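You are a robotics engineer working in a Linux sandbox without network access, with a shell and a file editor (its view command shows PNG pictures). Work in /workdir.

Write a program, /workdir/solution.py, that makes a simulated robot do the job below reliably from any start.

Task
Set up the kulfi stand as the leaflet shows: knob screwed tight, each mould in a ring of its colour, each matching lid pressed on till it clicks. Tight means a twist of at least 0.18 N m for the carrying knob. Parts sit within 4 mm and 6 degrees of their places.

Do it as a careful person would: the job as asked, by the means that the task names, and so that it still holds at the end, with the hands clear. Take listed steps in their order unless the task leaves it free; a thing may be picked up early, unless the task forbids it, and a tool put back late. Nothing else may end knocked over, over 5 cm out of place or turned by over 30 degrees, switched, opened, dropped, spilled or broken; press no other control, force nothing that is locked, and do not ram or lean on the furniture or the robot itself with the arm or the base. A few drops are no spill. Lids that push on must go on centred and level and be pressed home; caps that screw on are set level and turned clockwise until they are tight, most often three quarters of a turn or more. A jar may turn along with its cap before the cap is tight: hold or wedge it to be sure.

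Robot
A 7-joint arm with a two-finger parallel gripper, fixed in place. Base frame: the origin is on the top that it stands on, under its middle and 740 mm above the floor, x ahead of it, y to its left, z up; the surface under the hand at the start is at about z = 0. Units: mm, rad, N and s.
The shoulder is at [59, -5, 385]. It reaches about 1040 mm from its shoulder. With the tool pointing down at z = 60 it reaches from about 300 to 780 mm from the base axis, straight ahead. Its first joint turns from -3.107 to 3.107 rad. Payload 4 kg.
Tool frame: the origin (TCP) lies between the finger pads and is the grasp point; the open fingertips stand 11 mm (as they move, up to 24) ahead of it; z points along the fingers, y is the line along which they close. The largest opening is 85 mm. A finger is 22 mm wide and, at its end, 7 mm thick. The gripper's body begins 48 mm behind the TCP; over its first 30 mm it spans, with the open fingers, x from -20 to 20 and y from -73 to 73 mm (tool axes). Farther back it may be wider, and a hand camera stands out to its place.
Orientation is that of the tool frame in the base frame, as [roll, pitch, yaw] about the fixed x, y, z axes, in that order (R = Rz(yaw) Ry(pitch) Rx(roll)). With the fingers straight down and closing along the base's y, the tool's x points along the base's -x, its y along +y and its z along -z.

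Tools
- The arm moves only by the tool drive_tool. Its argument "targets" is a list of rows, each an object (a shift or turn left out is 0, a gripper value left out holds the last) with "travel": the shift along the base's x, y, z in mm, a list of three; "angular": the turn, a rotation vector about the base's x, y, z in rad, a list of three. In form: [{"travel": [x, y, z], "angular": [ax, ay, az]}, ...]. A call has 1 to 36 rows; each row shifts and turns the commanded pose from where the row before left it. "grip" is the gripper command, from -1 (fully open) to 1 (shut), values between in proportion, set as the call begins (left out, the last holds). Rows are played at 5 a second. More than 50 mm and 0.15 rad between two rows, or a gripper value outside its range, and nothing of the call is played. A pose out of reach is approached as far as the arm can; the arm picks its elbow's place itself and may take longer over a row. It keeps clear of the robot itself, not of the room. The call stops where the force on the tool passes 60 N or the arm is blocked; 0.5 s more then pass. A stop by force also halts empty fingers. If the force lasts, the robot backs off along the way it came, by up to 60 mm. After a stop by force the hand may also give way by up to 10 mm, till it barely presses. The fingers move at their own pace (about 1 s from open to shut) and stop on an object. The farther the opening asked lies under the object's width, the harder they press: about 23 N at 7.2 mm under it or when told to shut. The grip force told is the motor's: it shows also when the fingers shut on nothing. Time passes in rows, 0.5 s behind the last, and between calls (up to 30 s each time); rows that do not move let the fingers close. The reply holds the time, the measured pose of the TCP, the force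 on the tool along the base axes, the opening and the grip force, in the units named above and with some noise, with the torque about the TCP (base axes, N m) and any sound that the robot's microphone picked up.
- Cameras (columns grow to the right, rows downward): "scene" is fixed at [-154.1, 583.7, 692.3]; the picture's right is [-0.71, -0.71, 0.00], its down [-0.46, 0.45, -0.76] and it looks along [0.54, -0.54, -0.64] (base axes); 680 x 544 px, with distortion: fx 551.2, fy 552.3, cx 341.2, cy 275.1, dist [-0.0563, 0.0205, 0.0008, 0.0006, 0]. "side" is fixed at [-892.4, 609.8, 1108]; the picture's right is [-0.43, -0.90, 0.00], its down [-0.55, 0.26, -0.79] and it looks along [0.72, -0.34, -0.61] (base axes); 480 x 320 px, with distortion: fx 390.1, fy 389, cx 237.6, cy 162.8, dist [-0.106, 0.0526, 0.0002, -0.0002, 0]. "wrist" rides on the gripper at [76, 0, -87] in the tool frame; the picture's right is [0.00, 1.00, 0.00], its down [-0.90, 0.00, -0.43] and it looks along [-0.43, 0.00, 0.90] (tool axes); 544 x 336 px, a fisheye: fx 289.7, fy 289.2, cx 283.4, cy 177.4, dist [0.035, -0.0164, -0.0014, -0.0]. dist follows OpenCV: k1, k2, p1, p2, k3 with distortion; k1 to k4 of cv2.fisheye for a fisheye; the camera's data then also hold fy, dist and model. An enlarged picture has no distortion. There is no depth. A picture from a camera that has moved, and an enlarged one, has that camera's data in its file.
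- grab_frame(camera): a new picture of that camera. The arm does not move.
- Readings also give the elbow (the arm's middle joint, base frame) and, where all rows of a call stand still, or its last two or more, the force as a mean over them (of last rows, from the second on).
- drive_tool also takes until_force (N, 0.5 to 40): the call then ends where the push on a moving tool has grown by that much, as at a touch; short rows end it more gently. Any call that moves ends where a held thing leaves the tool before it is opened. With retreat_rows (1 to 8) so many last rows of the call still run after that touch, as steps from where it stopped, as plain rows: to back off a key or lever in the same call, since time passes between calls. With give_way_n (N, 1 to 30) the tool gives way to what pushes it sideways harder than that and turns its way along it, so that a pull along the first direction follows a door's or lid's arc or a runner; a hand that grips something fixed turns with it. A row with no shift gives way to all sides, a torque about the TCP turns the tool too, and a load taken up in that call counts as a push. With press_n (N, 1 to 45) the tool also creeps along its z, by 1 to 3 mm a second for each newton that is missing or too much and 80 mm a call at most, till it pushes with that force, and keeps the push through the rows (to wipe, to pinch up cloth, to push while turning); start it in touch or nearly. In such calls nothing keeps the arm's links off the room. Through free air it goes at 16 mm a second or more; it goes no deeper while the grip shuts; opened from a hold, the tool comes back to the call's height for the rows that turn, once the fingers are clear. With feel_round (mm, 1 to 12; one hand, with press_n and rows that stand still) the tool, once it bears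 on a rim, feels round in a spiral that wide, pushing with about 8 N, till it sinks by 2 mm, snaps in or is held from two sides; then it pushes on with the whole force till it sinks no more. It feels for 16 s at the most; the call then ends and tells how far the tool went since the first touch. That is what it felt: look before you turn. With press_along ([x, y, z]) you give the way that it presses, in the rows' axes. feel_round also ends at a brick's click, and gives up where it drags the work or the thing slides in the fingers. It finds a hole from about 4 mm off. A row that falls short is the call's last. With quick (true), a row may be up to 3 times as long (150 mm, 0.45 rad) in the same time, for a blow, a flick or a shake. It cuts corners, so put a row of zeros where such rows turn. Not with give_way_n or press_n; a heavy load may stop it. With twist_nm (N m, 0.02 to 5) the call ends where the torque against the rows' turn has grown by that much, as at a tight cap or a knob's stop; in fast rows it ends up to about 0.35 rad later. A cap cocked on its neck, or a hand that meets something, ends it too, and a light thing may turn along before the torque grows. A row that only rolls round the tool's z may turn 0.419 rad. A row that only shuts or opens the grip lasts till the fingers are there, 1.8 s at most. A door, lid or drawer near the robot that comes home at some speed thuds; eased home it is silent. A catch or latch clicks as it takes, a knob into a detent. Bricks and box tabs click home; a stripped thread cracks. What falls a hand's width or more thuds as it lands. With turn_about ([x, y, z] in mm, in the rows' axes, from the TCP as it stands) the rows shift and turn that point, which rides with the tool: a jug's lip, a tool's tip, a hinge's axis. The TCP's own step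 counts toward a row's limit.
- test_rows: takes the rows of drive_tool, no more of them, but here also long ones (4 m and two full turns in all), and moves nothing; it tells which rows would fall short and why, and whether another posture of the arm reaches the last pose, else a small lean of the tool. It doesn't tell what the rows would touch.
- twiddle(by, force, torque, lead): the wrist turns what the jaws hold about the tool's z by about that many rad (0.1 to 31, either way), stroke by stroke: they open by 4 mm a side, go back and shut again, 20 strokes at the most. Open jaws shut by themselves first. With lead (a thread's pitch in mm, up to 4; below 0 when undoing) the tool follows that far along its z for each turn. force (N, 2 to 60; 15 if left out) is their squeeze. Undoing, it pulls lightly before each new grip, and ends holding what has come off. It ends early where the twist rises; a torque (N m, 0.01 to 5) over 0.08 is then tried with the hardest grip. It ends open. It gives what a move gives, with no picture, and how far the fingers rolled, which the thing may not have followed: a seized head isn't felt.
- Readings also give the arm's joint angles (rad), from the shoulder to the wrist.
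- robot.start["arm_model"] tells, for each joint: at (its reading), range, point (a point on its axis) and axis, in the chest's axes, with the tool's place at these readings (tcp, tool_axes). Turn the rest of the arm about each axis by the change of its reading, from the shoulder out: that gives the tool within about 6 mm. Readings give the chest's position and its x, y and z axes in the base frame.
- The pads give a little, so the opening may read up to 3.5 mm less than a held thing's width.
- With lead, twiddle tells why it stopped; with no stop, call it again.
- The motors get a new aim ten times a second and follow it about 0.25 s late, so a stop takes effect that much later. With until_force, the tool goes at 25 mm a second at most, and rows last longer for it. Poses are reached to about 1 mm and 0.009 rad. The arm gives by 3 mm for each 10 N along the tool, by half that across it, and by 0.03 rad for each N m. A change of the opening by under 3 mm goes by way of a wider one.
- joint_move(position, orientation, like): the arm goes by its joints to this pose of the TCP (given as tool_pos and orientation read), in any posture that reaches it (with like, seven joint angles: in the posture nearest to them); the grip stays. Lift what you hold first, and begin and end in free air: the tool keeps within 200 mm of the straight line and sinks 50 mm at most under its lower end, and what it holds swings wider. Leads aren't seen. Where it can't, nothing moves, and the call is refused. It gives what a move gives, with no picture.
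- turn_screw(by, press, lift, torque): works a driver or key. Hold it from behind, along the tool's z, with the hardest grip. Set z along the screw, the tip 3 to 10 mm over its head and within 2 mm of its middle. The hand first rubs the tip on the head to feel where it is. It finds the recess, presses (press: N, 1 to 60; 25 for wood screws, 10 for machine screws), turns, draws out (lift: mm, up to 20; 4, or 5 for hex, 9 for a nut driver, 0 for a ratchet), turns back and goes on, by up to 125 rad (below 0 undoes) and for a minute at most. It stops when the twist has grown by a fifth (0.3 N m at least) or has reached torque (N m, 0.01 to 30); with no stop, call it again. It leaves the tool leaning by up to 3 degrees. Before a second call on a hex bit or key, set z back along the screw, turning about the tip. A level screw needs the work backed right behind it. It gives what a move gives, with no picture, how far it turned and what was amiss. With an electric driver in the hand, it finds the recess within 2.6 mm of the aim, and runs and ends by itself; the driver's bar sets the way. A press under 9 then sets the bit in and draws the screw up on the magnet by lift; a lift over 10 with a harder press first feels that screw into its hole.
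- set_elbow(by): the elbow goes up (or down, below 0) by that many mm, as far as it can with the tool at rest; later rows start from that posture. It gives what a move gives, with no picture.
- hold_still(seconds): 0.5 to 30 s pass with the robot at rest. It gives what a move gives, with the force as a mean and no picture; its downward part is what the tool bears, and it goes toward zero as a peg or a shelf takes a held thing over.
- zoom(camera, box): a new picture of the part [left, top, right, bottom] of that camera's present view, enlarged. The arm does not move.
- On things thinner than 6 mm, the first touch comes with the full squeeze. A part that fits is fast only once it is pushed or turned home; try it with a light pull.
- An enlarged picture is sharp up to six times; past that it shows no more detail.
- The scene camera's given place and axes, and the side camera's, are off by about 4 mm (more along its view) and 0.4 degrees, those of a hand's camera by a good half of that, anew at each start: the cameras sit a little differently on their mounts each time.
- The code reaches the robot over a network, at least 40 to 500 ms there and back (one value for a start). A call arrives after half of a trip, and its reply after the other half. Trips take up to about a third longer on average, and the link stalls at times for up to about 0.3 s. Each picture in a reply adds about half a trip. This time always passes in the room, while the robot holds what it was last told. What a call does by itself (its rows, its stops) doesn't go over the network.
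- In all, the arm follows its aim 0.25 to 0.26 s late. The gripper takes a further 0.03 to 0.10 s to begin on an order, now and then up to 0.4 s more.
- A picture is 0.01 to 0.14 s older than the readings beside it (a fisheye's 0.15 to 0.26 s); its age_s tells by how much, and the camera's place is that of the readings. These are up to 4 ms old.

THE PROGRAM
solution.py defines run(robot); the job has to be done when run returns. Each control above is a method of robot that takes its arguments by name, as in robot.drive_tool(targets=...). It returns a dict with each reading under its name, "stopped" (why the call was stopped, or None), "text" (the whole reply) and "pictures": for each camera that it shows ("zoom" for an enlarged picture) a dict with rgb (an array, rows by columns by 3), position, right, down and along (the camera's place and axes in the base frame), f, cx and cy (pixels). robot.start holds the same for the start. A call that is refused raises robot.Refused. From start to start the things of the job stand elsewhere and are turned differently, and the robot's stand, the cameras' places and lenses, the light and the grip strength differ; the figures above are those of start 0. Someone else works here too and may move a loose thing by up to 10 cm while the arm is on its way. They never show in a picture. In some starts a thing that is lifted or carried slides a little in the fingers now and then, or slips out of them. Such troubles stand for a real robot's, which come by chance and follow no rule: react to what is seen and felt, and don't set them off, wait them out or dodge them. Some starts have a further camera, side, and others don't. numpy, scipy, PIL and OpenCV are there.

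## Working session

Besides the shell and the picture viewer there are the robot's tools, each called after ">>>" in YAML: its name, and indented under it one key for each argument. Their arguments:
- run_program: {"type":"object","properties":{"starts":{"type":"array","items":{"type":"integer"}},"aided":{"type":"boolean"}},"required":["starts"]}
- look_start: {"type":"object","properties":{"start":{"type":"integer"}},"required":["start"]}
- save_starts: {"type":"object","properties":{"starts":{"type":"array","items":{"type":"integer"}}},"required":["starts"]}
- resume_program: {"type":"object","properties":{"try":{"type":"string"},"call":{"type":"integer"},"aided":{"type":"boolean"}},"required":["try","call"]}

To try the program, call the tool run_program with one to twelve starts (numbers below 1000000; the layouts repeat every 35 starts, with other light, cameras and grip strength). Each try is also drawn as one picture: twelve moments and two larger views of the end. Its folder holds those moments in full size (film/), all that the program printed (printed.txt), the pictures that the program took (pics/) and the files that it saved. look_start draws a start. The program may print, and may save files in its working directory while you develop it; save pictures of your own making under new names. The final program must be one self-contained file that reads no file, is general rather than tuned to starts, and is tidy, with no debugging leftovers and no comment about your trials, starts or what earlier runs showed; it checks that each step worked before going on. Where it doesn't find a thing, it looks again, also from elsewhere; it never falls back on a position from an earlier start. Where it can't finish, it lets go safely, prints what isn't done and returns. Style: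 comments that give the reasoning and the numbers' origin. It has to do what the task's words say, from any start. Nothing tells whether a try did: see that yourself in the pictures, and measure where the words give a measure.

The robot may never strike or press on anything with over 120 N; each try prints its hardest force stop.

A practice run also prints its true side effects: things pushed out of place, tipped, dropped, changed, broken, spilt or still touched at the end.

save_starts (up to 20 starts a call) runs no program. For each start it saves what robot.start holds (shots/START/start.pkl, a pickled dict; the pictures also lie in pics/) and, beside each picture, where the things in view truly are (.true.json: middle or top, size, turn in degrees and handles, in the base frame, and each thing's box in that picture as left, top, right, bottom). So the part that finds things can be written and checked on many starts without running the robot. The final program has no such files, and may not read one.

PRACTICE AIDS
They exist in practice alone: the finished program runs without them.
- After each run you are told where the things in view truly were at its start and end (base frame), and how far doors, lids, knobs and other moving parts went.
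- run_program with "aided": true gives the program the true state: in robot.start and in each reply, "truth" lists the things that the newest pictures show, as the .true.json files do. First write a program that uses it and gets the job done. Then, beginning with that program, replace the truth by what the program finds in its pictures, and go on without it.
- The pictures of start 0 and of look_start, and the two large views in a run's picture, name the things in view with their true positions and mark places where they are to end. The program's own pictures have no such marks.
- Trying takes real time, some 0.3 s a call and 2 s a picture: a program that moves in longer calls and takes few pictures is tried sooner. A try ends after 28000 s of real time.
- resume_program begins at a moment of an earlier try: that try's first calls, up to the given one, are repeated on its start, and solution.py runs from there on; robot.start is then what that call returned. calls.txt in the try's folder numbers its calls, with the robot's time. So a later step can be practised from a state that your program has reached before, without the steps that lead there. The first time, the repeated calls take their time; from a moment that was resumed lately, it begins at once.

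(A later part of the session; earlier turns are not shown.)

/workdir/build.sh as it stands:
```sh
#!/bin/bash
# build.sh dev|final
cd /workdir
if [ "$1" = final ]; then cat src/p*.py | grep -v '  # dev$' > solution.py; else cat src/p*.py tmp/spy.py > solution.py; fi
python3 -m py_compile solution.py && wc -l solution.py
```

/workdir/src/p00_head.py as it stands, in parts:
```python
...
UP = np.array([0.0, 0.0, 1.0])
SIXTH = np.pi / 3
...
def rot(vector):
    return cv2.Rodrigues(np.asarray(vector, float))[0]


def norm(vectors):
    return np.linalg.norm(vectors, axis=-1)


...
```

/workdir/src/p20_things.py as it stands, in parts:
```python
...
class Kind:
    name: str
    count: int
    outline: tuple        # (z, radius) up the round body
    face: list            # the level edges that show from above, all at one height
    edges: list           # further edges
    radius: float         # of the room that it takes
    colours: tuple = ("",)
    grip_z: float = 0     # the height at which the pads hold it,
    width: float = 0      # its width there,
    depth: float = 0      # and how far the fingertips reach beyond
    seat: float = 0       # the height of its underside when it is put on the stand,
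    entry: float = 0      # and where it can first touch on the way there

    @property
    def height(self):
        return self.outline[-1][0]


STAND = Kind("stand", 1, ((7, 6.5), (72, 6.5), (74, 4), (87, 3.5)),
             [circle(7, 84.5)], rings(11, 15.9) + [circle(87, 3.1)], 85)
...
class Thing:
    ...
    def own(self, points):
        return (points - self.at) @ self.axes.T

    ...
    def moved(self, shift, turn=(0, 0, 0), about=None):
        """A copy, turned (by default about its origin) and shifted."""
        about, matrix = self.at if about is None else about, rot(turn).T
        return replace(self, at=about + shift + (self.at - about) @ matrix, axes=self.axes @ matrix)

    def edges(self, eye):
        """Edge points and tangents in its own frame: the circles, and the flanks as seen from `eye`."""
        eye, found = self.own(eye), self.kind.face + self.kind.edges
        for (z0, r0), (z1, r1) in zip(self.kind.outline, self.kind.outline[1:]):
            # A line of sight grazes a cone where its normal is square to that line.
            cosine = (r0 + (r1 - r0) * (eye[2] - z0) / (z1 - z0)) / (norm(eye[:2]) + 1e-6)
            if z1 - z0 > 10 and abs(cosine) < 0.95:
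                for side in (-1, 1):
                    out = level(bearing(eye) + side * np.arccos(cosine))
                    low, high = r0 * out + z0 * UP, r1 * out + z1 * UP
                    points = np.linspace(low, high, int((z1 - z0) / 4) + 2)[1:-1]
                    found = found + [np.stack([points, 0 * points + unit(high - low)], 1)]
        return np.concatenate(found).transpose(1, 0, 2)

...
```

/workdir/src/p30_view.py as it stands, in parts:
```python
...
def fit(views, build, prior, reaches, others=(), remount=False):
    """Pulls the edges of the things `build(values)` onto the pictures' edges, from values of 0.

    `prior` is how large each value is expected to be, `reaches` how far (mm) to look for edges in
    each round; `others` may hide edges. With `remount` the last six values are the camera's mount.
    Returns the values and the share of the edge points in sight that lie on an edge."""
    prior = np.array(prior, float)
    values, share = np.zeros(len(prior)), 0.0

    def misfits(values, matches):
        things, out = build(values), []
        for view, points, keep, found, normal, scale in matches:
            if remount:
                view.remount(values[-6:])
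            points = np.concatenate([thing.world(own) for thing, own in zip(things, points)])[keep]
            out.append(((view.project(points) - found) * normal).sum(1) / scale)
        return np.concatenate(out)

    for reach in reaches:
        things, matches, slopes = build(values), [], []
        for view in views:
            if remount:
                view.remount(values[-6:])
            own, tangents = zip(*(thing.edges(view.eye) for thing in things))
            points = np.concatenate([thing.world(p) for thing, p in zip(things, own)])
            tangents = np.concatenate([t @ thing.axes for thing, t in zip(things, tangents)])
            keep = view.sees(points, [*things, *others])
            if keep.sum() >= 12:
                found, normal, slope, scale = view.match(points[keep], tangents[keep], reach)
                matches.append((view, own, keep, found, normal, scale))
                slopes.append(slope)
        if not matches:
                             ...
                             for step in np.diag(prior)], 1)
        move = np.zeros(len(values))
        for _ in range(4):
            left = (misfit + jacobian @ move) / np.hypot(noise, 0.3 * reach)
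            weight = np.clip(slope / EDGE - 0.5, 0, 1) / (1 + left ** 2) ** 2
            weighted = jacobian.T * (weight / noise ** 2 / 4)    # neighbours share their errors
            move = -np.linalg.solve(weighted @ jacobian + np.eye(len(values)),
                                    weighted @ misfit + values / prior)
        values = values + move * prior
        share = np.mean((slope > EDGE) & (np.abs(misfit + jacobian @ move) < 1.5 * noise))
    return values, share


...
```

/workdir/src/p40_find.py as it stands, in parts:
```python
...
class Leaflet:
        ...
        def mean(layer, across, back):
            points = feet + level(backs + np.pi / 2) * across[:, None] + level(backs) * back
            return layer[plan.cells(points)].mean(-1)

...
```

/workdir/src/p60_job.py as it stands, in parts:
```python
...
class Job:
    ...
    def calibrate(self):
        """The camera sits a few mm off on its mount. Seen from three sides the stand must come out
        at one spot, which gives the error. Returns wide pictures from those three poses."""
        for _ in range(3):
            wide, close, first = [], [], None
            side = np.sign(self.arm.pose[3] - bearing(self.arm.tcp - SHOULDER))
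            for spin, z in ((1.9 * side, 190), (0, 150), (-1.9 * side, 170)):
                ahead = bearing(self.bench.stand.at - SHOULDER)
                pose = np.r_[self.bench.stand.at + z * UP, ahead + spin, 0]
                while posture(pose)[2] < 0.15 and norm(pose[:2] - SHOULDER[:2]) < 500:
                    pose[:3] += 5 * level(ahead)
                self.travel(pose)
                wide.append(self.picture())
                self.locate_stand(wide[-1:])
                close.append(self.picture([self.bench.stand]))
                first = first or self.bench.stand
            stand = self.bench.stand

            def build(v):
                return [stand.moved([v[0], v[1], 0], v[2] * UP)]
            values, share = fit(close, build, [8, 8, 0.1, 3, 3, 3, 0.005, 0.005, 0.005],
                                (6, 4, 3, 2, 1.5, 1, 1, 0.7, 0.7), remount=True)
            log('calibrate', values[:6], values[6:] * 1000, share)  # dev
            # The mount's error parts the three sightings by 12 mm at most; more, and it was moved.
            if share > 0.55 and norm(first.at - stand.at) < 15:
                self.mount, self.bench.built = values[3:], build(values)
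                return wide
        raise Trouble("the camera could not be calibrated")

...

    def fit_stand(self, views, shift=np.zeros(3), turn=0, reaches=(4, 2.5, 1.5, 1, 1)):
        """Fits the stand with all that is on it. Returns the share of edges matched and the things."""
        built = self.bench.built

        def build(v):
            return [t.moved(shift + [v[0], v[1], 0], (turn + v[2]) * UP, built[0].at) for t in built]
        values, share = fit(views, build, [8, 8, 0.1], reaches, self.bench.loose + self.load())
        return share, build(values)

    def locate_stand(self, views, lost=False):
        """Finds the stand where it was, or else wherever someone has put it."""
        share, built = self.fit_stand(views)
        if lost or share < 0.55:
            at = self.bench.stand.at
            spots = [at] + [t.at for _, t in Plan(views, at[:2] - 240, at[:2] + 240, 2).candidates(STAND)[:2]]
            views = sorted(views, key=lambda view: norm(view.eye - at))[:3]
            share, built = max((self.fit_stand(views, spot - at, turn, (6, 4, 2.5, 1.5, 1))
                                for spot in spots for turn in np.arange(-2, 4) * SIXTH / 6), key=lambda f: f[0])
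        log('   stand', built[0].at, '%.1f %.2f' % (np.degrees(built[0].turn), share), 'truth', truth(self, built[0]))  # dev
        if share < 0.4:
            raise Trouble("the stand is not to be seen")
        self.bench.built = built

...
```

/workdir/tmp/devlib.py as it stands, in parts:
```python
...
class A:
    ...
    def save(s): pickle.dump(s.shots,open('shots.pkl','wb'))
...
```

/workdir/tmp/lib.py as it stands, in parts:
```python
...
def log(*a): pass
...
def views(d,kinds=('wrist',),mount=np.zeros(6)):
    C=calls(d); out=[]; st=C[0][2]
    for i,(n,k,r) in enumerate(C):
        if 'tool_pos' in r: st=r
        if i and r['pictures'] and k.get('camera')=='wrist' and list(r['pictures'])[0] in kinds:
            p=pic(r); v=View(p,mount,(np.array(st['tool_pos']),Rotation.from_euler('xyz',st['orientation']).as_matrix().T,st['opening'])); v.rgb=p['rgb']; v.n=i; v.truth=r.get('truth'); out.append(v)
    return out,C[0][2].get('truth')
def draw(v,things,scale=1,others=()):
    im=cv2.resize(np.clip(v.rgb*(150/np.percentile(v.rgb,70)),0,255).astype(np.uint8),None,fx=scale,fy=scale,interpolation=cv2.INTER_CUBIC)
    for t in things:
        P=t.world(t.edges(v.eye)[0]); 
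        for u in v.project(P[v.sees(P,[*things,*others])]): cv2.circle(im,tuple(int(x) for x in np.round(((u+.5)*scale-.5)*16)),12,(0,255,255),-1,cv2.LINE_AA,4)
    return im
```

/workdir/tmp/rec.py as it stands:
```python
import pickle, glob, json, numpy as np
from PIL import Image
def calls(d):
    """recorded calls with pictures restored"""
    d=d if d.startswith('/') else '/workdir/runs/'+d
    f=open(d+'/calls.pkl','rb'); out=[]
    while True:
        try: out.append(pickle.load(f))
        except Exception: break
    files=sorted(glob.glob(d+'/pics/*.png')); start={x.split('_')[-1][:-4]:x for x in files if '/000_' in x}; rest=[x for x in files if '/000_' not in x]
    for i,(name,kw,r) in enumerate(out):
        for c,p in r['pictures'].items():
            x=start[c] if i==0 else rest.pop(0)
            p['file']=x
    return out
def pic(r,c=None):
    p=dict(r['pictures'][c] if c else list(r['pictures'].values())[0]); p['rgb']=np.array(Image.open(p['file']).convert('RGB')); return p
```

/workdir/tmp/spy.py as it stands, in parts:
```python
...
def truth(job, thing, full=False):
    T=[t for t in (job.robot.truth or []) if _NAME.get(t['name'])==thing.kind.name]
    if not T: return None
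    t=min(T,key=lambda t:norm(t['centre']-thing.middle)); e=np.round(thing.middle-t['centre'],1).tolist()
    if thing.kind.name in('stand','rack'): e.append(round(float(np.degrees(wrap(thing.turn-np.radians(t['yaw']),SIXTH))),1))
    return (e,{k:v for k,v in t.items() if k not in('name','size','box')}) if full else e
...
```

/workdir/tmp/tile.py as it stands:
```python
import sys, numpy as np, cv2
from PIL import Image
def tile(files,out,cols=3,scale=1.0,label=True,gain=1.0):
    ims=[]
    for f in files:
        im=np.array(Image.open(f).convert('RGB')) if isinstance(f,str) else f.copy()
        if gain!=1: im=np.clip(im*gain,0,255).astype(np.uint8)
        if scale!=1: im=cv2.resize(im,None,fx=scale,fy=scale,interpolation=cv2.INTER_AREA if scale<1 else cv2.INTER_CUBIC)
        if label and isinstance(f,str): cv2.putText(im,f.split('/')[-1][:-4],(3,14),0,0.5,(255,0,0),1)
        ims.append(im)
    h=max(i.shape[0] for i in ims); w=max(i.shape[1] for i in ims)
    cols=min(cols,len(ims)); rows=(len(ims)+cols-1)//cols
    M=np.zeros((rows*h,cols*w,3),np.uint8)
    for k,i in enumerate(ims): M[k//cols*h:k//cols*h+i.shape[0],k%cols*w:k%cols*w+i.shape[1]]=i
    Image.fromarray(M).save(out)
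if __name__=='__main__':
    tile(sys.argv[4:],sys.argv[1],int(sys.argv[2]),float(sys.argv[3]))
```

View /workdir/tmp/a.png

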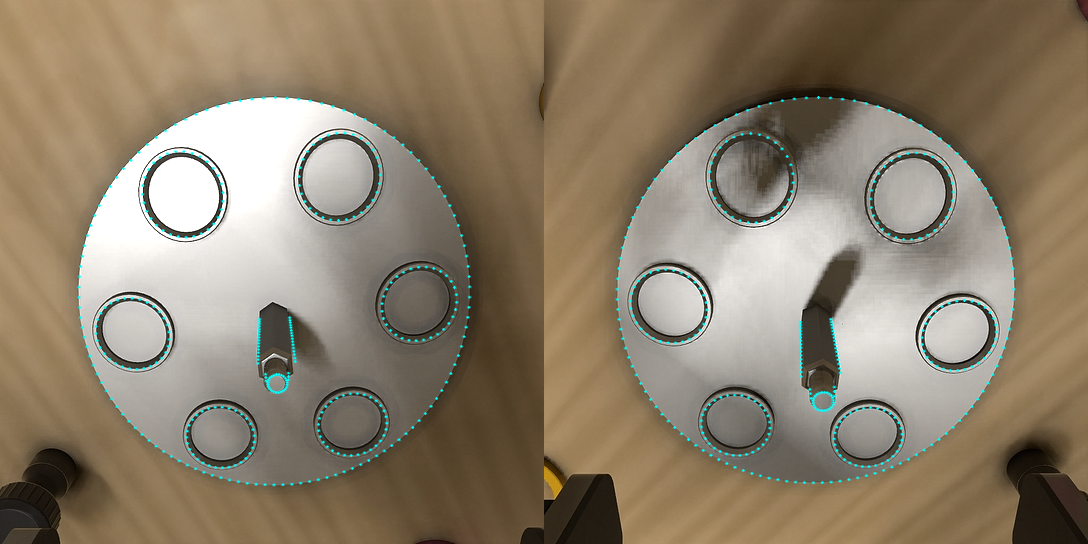

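```bash
cd /workdir && python3 - <<'E'
p='src/p30_view.py'; s=open(p).read()
s=s.replace('''    for reach in reaches:
        things, matches, slopes = build(values), [], []
''','''    rounds = [reach for reach in reaches for _ in range(4)]
    while rounds:
        reach = rounds.pop(0)
        things, matches, slopes = build(values), [], []
''')
s=s.replace('''        values = values + move * prior
        share =''','''        values = values + move * prior
        if np.abs(jacobian @ move).mean() < 0.04 * reach:    # settled: on to the next reach
            rounds = [r for r in rounds if r < reach]
        share =''')
s=s.replace('''`reaches` how far (mm) to look for edges in
    each round;''','''`reaches` how far (mm) to look for edges,
    from coarse to fine;''')
open(p,'w').write(s)
E
cat > tmp/t7.py <<'E'
from lib import *
rng=np.random.default_rng(0)
V,T=views('015_start14',('zoom',))
t=[t for t in T if t['name']=='kulfi stand'][0]
for reaches in ((6,4,2.5,1.5,1,0.7),(10,6,4,2.5,1.5,1,0.7)):
  out=[];t0=time.time()
  for k in range(15):
    stand=Thing(STAND,np.r_[t['centre'][:2]+rng.normal(0,4,2),0.],rot(UP*np.radians(t['yaw']+rng.normal(0,.5))).T)
    close=V[k%3*3:k%3*3+3]
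    def build(v): return [stand.moved([v[0], v[1], 0], v[2] * UP)]
    values, share = fit(close, build, [8, 8, 0.1, 3, 3, 3, 0.005, 0.005, 0.005],reaches, remount=True)
    out.append(share)
  print(reaches,np.array(out),(time.time()-t0)/15)
E
cd tmp && python3 t7.py
```

```text
(6, 4, 2.5, 1.5, 1, 0.7) [0.97 0.99 0.62 0.97 0.52 0.98 0.61 0.58 0.98 0.97 0.99 0.98 0.97 0.58 0.98] 0.10626015663146973
(10, 6, 4, 2.5, 1.5, 1, 0.7) [0.63 0.62 0.61 0.63 0.62 0.64 0.62 0.63 0.63 0.62 0.62 0.63 0.62 0.63 0.64] 0.13924099604288737
```

```bash
cd /workdir && cat > tmp/t7.py <<'E'
from lib import *
rng=np.random.default_rng(0)
V,T=views('015_start14',('zoom',))
t=[t for t in T if t['name']=='kulfi stand'][0]
stand=Thing(STAND,np.r_[t['centre'][:2],0.],rot(UP*np.radians(t['yaw'])).T)
close=V[:3]
def build(v): return [stand.moved([v[0], v[1], 0], v[2] * UP)]
R=(10,6,4,2.5,1.5,1,0.7)
for n in range(1,8):
    values, share = fit(close, build, [8, 8, 0.1, 3, 3, 3, 0.005, 0.005, 0.005],R[:n], remount=True)
    print(R[n-1],values[:6],values[6:]*1000,share)
from PIL import Image
Image.fromarray(np.hstack([draw(v,build(values),2)[150:1000,100:1000] for v in close[:2]])).save('/workdir/tmp/a.png')
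E
cd tmp && python3 t7.py
```

```text
10 [-1.13  1.1   0.01 -4.1   8.6  -0.04] [17.69  2.64 -2.59] 0.32971014492753625
6 [-1.16  1.14  0.   -3.94  9.31 -1.07] [18.36  1.7  -0.7 ] 0.43568840579710144
4 [-1.15  1.11  0.   -3.74  9.33 -1.37] [18.01  0.84 -0.78] 0.46557971014492755
2.5 [-1.1   1.07  0.   -3.88  8.95 -1.41] [16.6   1.11  0.04] 0.5054347826086957
1.5 [-1.02  0.97  0.   -3.99  7.57 -1.35] [11.77  1.16  0.92] 0.5480072463768116
1 [-1.    0.94  0.   -3.91  7.   -1.36] [9.69 0.81 0.82] 0.5869565217391305
0.7 [-0.99  0.83  0.   -3.75  5.89 -1.43] [5.47 0.11 0.6 ] 0.6204710144927537
```

View /workdir/tmp/a.png

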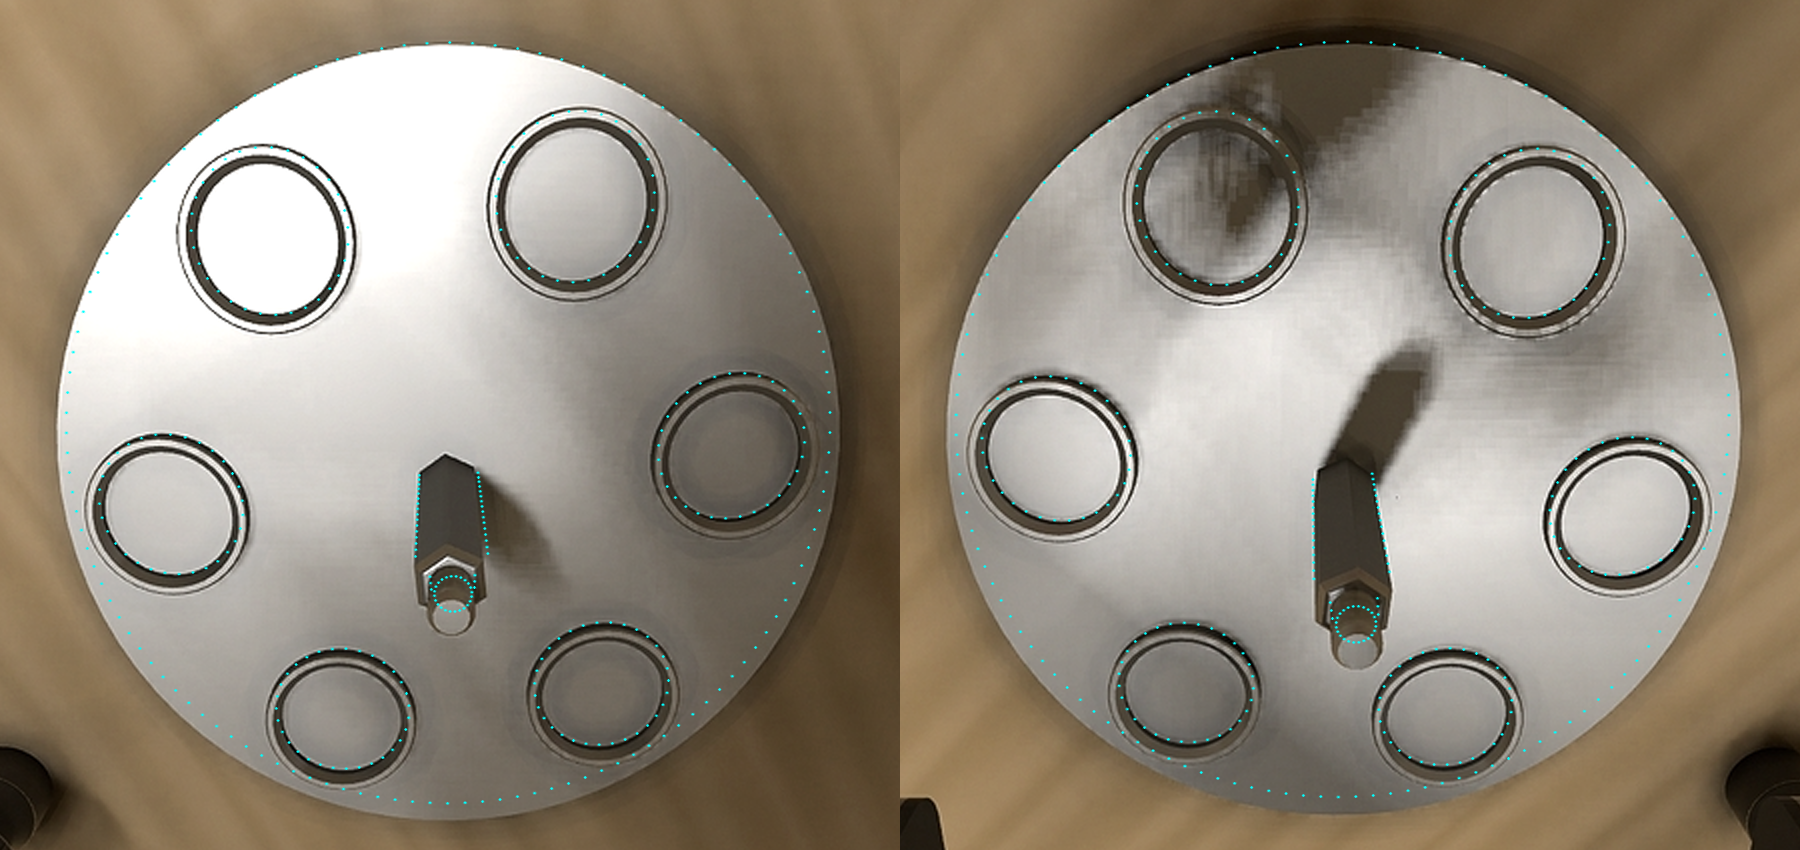

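```bash
cd /workdir && python3 - <<'E'
p='src/p20_things.py'; s=open(p).read()
s=s.replace('''    def edges(self, eye):
        """Edge points and tangents in its own frame: the circles, and the flanks as seen from `eye`."""
        eye, found = self.own(eye), self.kind.face + self.kind.edges
''','''    def edges(self, eye, fine=True):
        """Edge points and tangents in its own frame: the circles, and the flanks as seen from `eye`."""
        eye, found = self.own(eye), self.kind.face + (self.kind.edges if fine else [])
''')
s=s.replace("edges: list           # further edges","edges: list           # further edges, which have others close beside them")
open(p,'w').write(s)
p='src/p30_view.py'; s=open(p).read()
s=s.replace("thing.edges(view.eye) for thing in things))","thing.edges(view.eye, fine=reach < 2.5) for thing in things))")
open(p,'w').write(s)
p='src/p60_job.py'; s=open(p).read()
s=s.replace("(6, 4, 3, 2, 1.5, 1, 1, 0.7, 0.7), remount=True","(10, 6, 3, 1.5, 1, 0.7), remount=True")
s=s.replace("reaches=(4, 2.5, 1.5, 1, 1)):","reaches=(6, 3, 1.5, 1)):")
a=s.index("            share, built = max((self.fit_stand(views, spot - at, turn"); b=s.index("        log('   stand', built[0].at, '%.1f %.2f' % (np.degrees(built[0].turn), share), 'truth', truth(self, built[0]))  # dev\n        if share < 0.4")
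s=s[:a]+'''            spots = [self.fit_stand(views, spot - at, 0, (6, 3))[1][0].at for spot in spots]
            share, built = max((self.fit_stand(views, spot - at, turn, (2, 1))
                                for spot in spots for turn in np.arange(-10, 10) * SIXTH / 20), key=lambda f: f[0])
'''+s[b:]
open(p,'w').write(s)
E
cat > tmp/t7.py <<'E'
from lib import *
rng=np.random.default_rng(0)
V,T=views('015_start14',('zoom',))
t=[t for t in T if t['name']=='kulfi stand'][0]
for reaches in ((10,6,3,1.5,1,0.7),):
  out=[];t0=time.time()
  for k in range(15):
    stand=Thing(STAND,np.r_[t['centre'][:2]+rng.normal(0,4,2),0.],rot(UP*np.radians(t['yaw']+rng.normal(0,.5))).T)
    close=V[k%3*3:k%3*3+3]
    def build(v): return [stand.moved([v[0], v[1], 0], v[2] * UP)]
    values, share = fit(close, build, [8, 8, 0.1, 3, 3, 3, 0.005, 0.005, 0.005],reaches, remount=True)
    out.append(share)
  print(reaches,np.array(out),(time.time()-t0)/15,values[3:])
E
cd tmp && python3 t7.py; cd ..; ./build.sh dev
```

```text
(10, 6, 3, 1.5, 1, 0.7) [0.97 0.99 0.98 0.97 0.48 0.98 0.97 0.99 0.98 0.97 0.99 0.98 0.97 0.44 0.98] 0.056561549504597984 [-3.75  0.56  4.41 -0.   -0.    0.  ]
1298 solution.py
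```

```bash
cd /workdir && cat > tmp/t7.py <<'E'
from lib import *
V,T=views('015_start14',('zoom',))
t=[t for t in T if t['name']=='kulfi stand'][0]
G=[v.given for v in V]
for reaches in ((10,6,3,1.5,1,0.7),(16,10,6,3,1.5,1,0.7),(24,12,6,3,1.5,1,0.7)):
  out=[];t0=time.time();rng=np.random.default_rng(0)
  for k in range(24):
    stand=Thing(STAND,np.r_[t['centre'][:2]+rng.normal(0,1.5,2),0.],rot(UP*np.radians(t['yaw']+rng.normal(0,.5))).T)
    close=V[k%3*3:k%3*3+3]; e=np.array([-3.8,.6,4.4])+rng.normal(0,4,3); r=rng.normal(0,.005,3)
    for v,g in zip(close,G[k%3*3:]): v.given=(g[0]+e@g[1],rot(r).T@g[1])
    def build(v): return [stand.moved([v[0], v[1], 0], v[2] * UP)]
    values, share = fit(close, build, [8, 8, 0.1, 3, 3, 3, 0.005, 0.005, 0.005],reaches, remount=True)
    out.append(share)
  print(reaches,np.array(out),(time.time()-t0)/15)
E
cd tmp && python3 t7.py
```

```text
(10, 6, 3, 1.5, 1, 0.7) [0.97 0.34 0.98 0.97 0.99 0.86 0.97 0.99 0.98 0.97 0.99 0.98 0.98 0.99 0.98 0.97 0.87 0.85 0.85 0.99 0.99 0.98 0.99 0.98] 0.09393657048543294
(16, 10, 6, 3, 1.5, 1, 0.7) [0.97 0.99 0.98 0.97 0.99 0.86 0.97 0.99 0.98 0.97 0.99 0.98 0.98 0.99 0.98 0.97 0.87 0.85 0.85 0.99 0.98 0.98 0.99 0.98] 0.10280790328979492
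(24, 12, 6, 3, 1.5, 1, 0.7) [0.97 0.99 0.98 0.97 0.99 0.85 0.97 0.99 0.98 0.97 0.99 0.98 0.98 0.99 0.98 0.97 0.87 0.85 0.85 0.99 0.98 0.98 0.99 0.98] 0.10371503829956055
```

```bash
cd /workdir && python3 - <<'E'
p='src/p60_job.py'; s=open(p).read()
s=s.replace("(10, 6, 3, 1.5, 1, 0.7), remount=True","(20, 10, 6, 3, 1.5, 1, 0.7), remount=True")
s=s.replace("wide, close, first = [], [], None","wide, close, spots = [], [], []")
s=s.replace("                first = first or self.bench.stand\n            stand = self.bench.stand\n","                spots.append(self.bench.stand.at)\n            stand = replace(self.bench.stand, at=np.mean(spots, 0))\n")
s=s.replace('''            # The mount's error parts the three sightings by 12 mm at most; more, and it was moved.
            if share > 0.55 and norm(first.at - stand.at) < 15:''','''            if share > 0.7:    # less, and it was moved between the pictures''')
s=s.replace("if lost or share < 0.55:","if lost or share < 0.5:")
open(p,'w').write(s)
E
./build.sh dev
```

```text
1297 solution.py
```

>>> run_program:
  starts: [14]
  aided: true

```text
start 14: the program crashed; ended at 258 s after 165 calls; force stops 0; side effects: kf mould4 is still touched; picture: runs/016_start14/film.png
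truly, at the start (base frame, mm): kulfi stand middle [465.0, -23.0, 44.0], turned -39.0 degrees; spacer tube middle [356.0, -197.0, 18.0], turned 68.0 degrees; ring rack middle [335.0, 177.0, 15.0], turned 75.0 degrees; kulfi mould middle [733.0, -112.0, 40.0], turned 50.0 degrees; kulfi mould middle [813.0, -137.0, 40.0], turned -178.0 degrees; kulfi mould middle [796.0, -34.0, 40.0], turned 173.0 degrees; kulfi mould middle [407.0, -330.0, 40.0], turned 79.0 degrees; kulfi mould middle [554.0, 91.0, 40.0], turned 47.0 degrees; kulfi mould middle [645.0, 31.0, 40.0], turned -32.0 degrees; carrying knob middle [378.0, -127.0, 29.0], turned 62.0 degrees; mould lid middle [646.0, -304.0, 7.0], turned -42.0 degrees; mould lid middle [692.0, -53.0, 7.0], turned 147.0 degrees; mould lid middle [585.0, -140.0, 7.0], turned 0.0 degrees; mould lid middle [556.0, -404.0, 7.0], turned -119.0 degrees; mould lid middle [453.0, -211.0, 7.0], turned -7.0 degrees; mould lid middle [672.0, -207.0, 7.0], turned -70.0 degrees
truly, at the end (base frame, mm): kulfi stand middle [527.0, -18.0, 44.0], turned -36.0 degrees; spacer tube middle [526.0, -18.0, 25.0], turned 70.0 degrees; ring rack middle [527.0, -17.0, 58.0], turned 85.0 degrees; kulfi mould middle [733.0, -112.0, 40.0], turned 50.0 degrees; kulfi mould middle [813.0, -137.0, 40.0], turned -178.0 degrees; kulfi mould middle [796.0, -34.0, 40.0], turned 173.0 degrees; kulfi mould middle [407.0, -330.0, 40.0], turned 79.0 degrees; kulfi mould middle [554.0, 91.0, 58.0], turned 47.0 degrees; kulfi mould middle [645.0, 31.0, 40.0], turned -32.0 degrees; carrying knob middle [527.0, -17.0, 101.0], turned 45.0 degrees; mould lid middle [646.0, -304.0, 7.0], turned -42.0 degrees; mould lid middle [692.0, -53.0, 7.0], turned 147.0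 degrees; mould lid middle [585.0, -140.0, 7.0], turned 0.0 degrees; mould lid middle [556.0, -404.0, 7.0], turned -119.0 degrees; mould lid middle [453.0, -211.0, 7.0], turned -7.0 degrees; mould lid middle [672.0, -207.0, 7.0], turned -70.0 degrees
Traceback (most recent call last):
  File "solution.py", line 1261, in run
    job.fit_next(kind)
    ~~~~~~~~~~~~^^^^^^
  File "solution.py", line 1244, in fit_next
    if not self.put_in():
           ~~~~~~~~~~~^^
  File "solution.py", line 1143, in put_in
    pose, goal = self.sight()
                 ~~~~~~~~~~^^
  File "solution.py", line 1099, in sight
    self.travel(raised(pose, (130 if kind is LID else 104) - kind.seat))
    ~~~~~~~~~~~^^^^^^^^^^^^^^^^^^^^^^^^^^^^^^^^^^^^^^^^^^^^^^^^^^^^^^^^^
  File "solution.py", line 992, in travel
    arm.follow(self.bench.route(arm.pose, goal, points))
               ~~~~~~~~~~~~~~~~^^^^^^^^^^^^^^^^^^^^^^^^
  File "solution.py", line 795, in route
    raise Trouble("there is no clear way")
<run_path>.Trouble: there is no clear way
```

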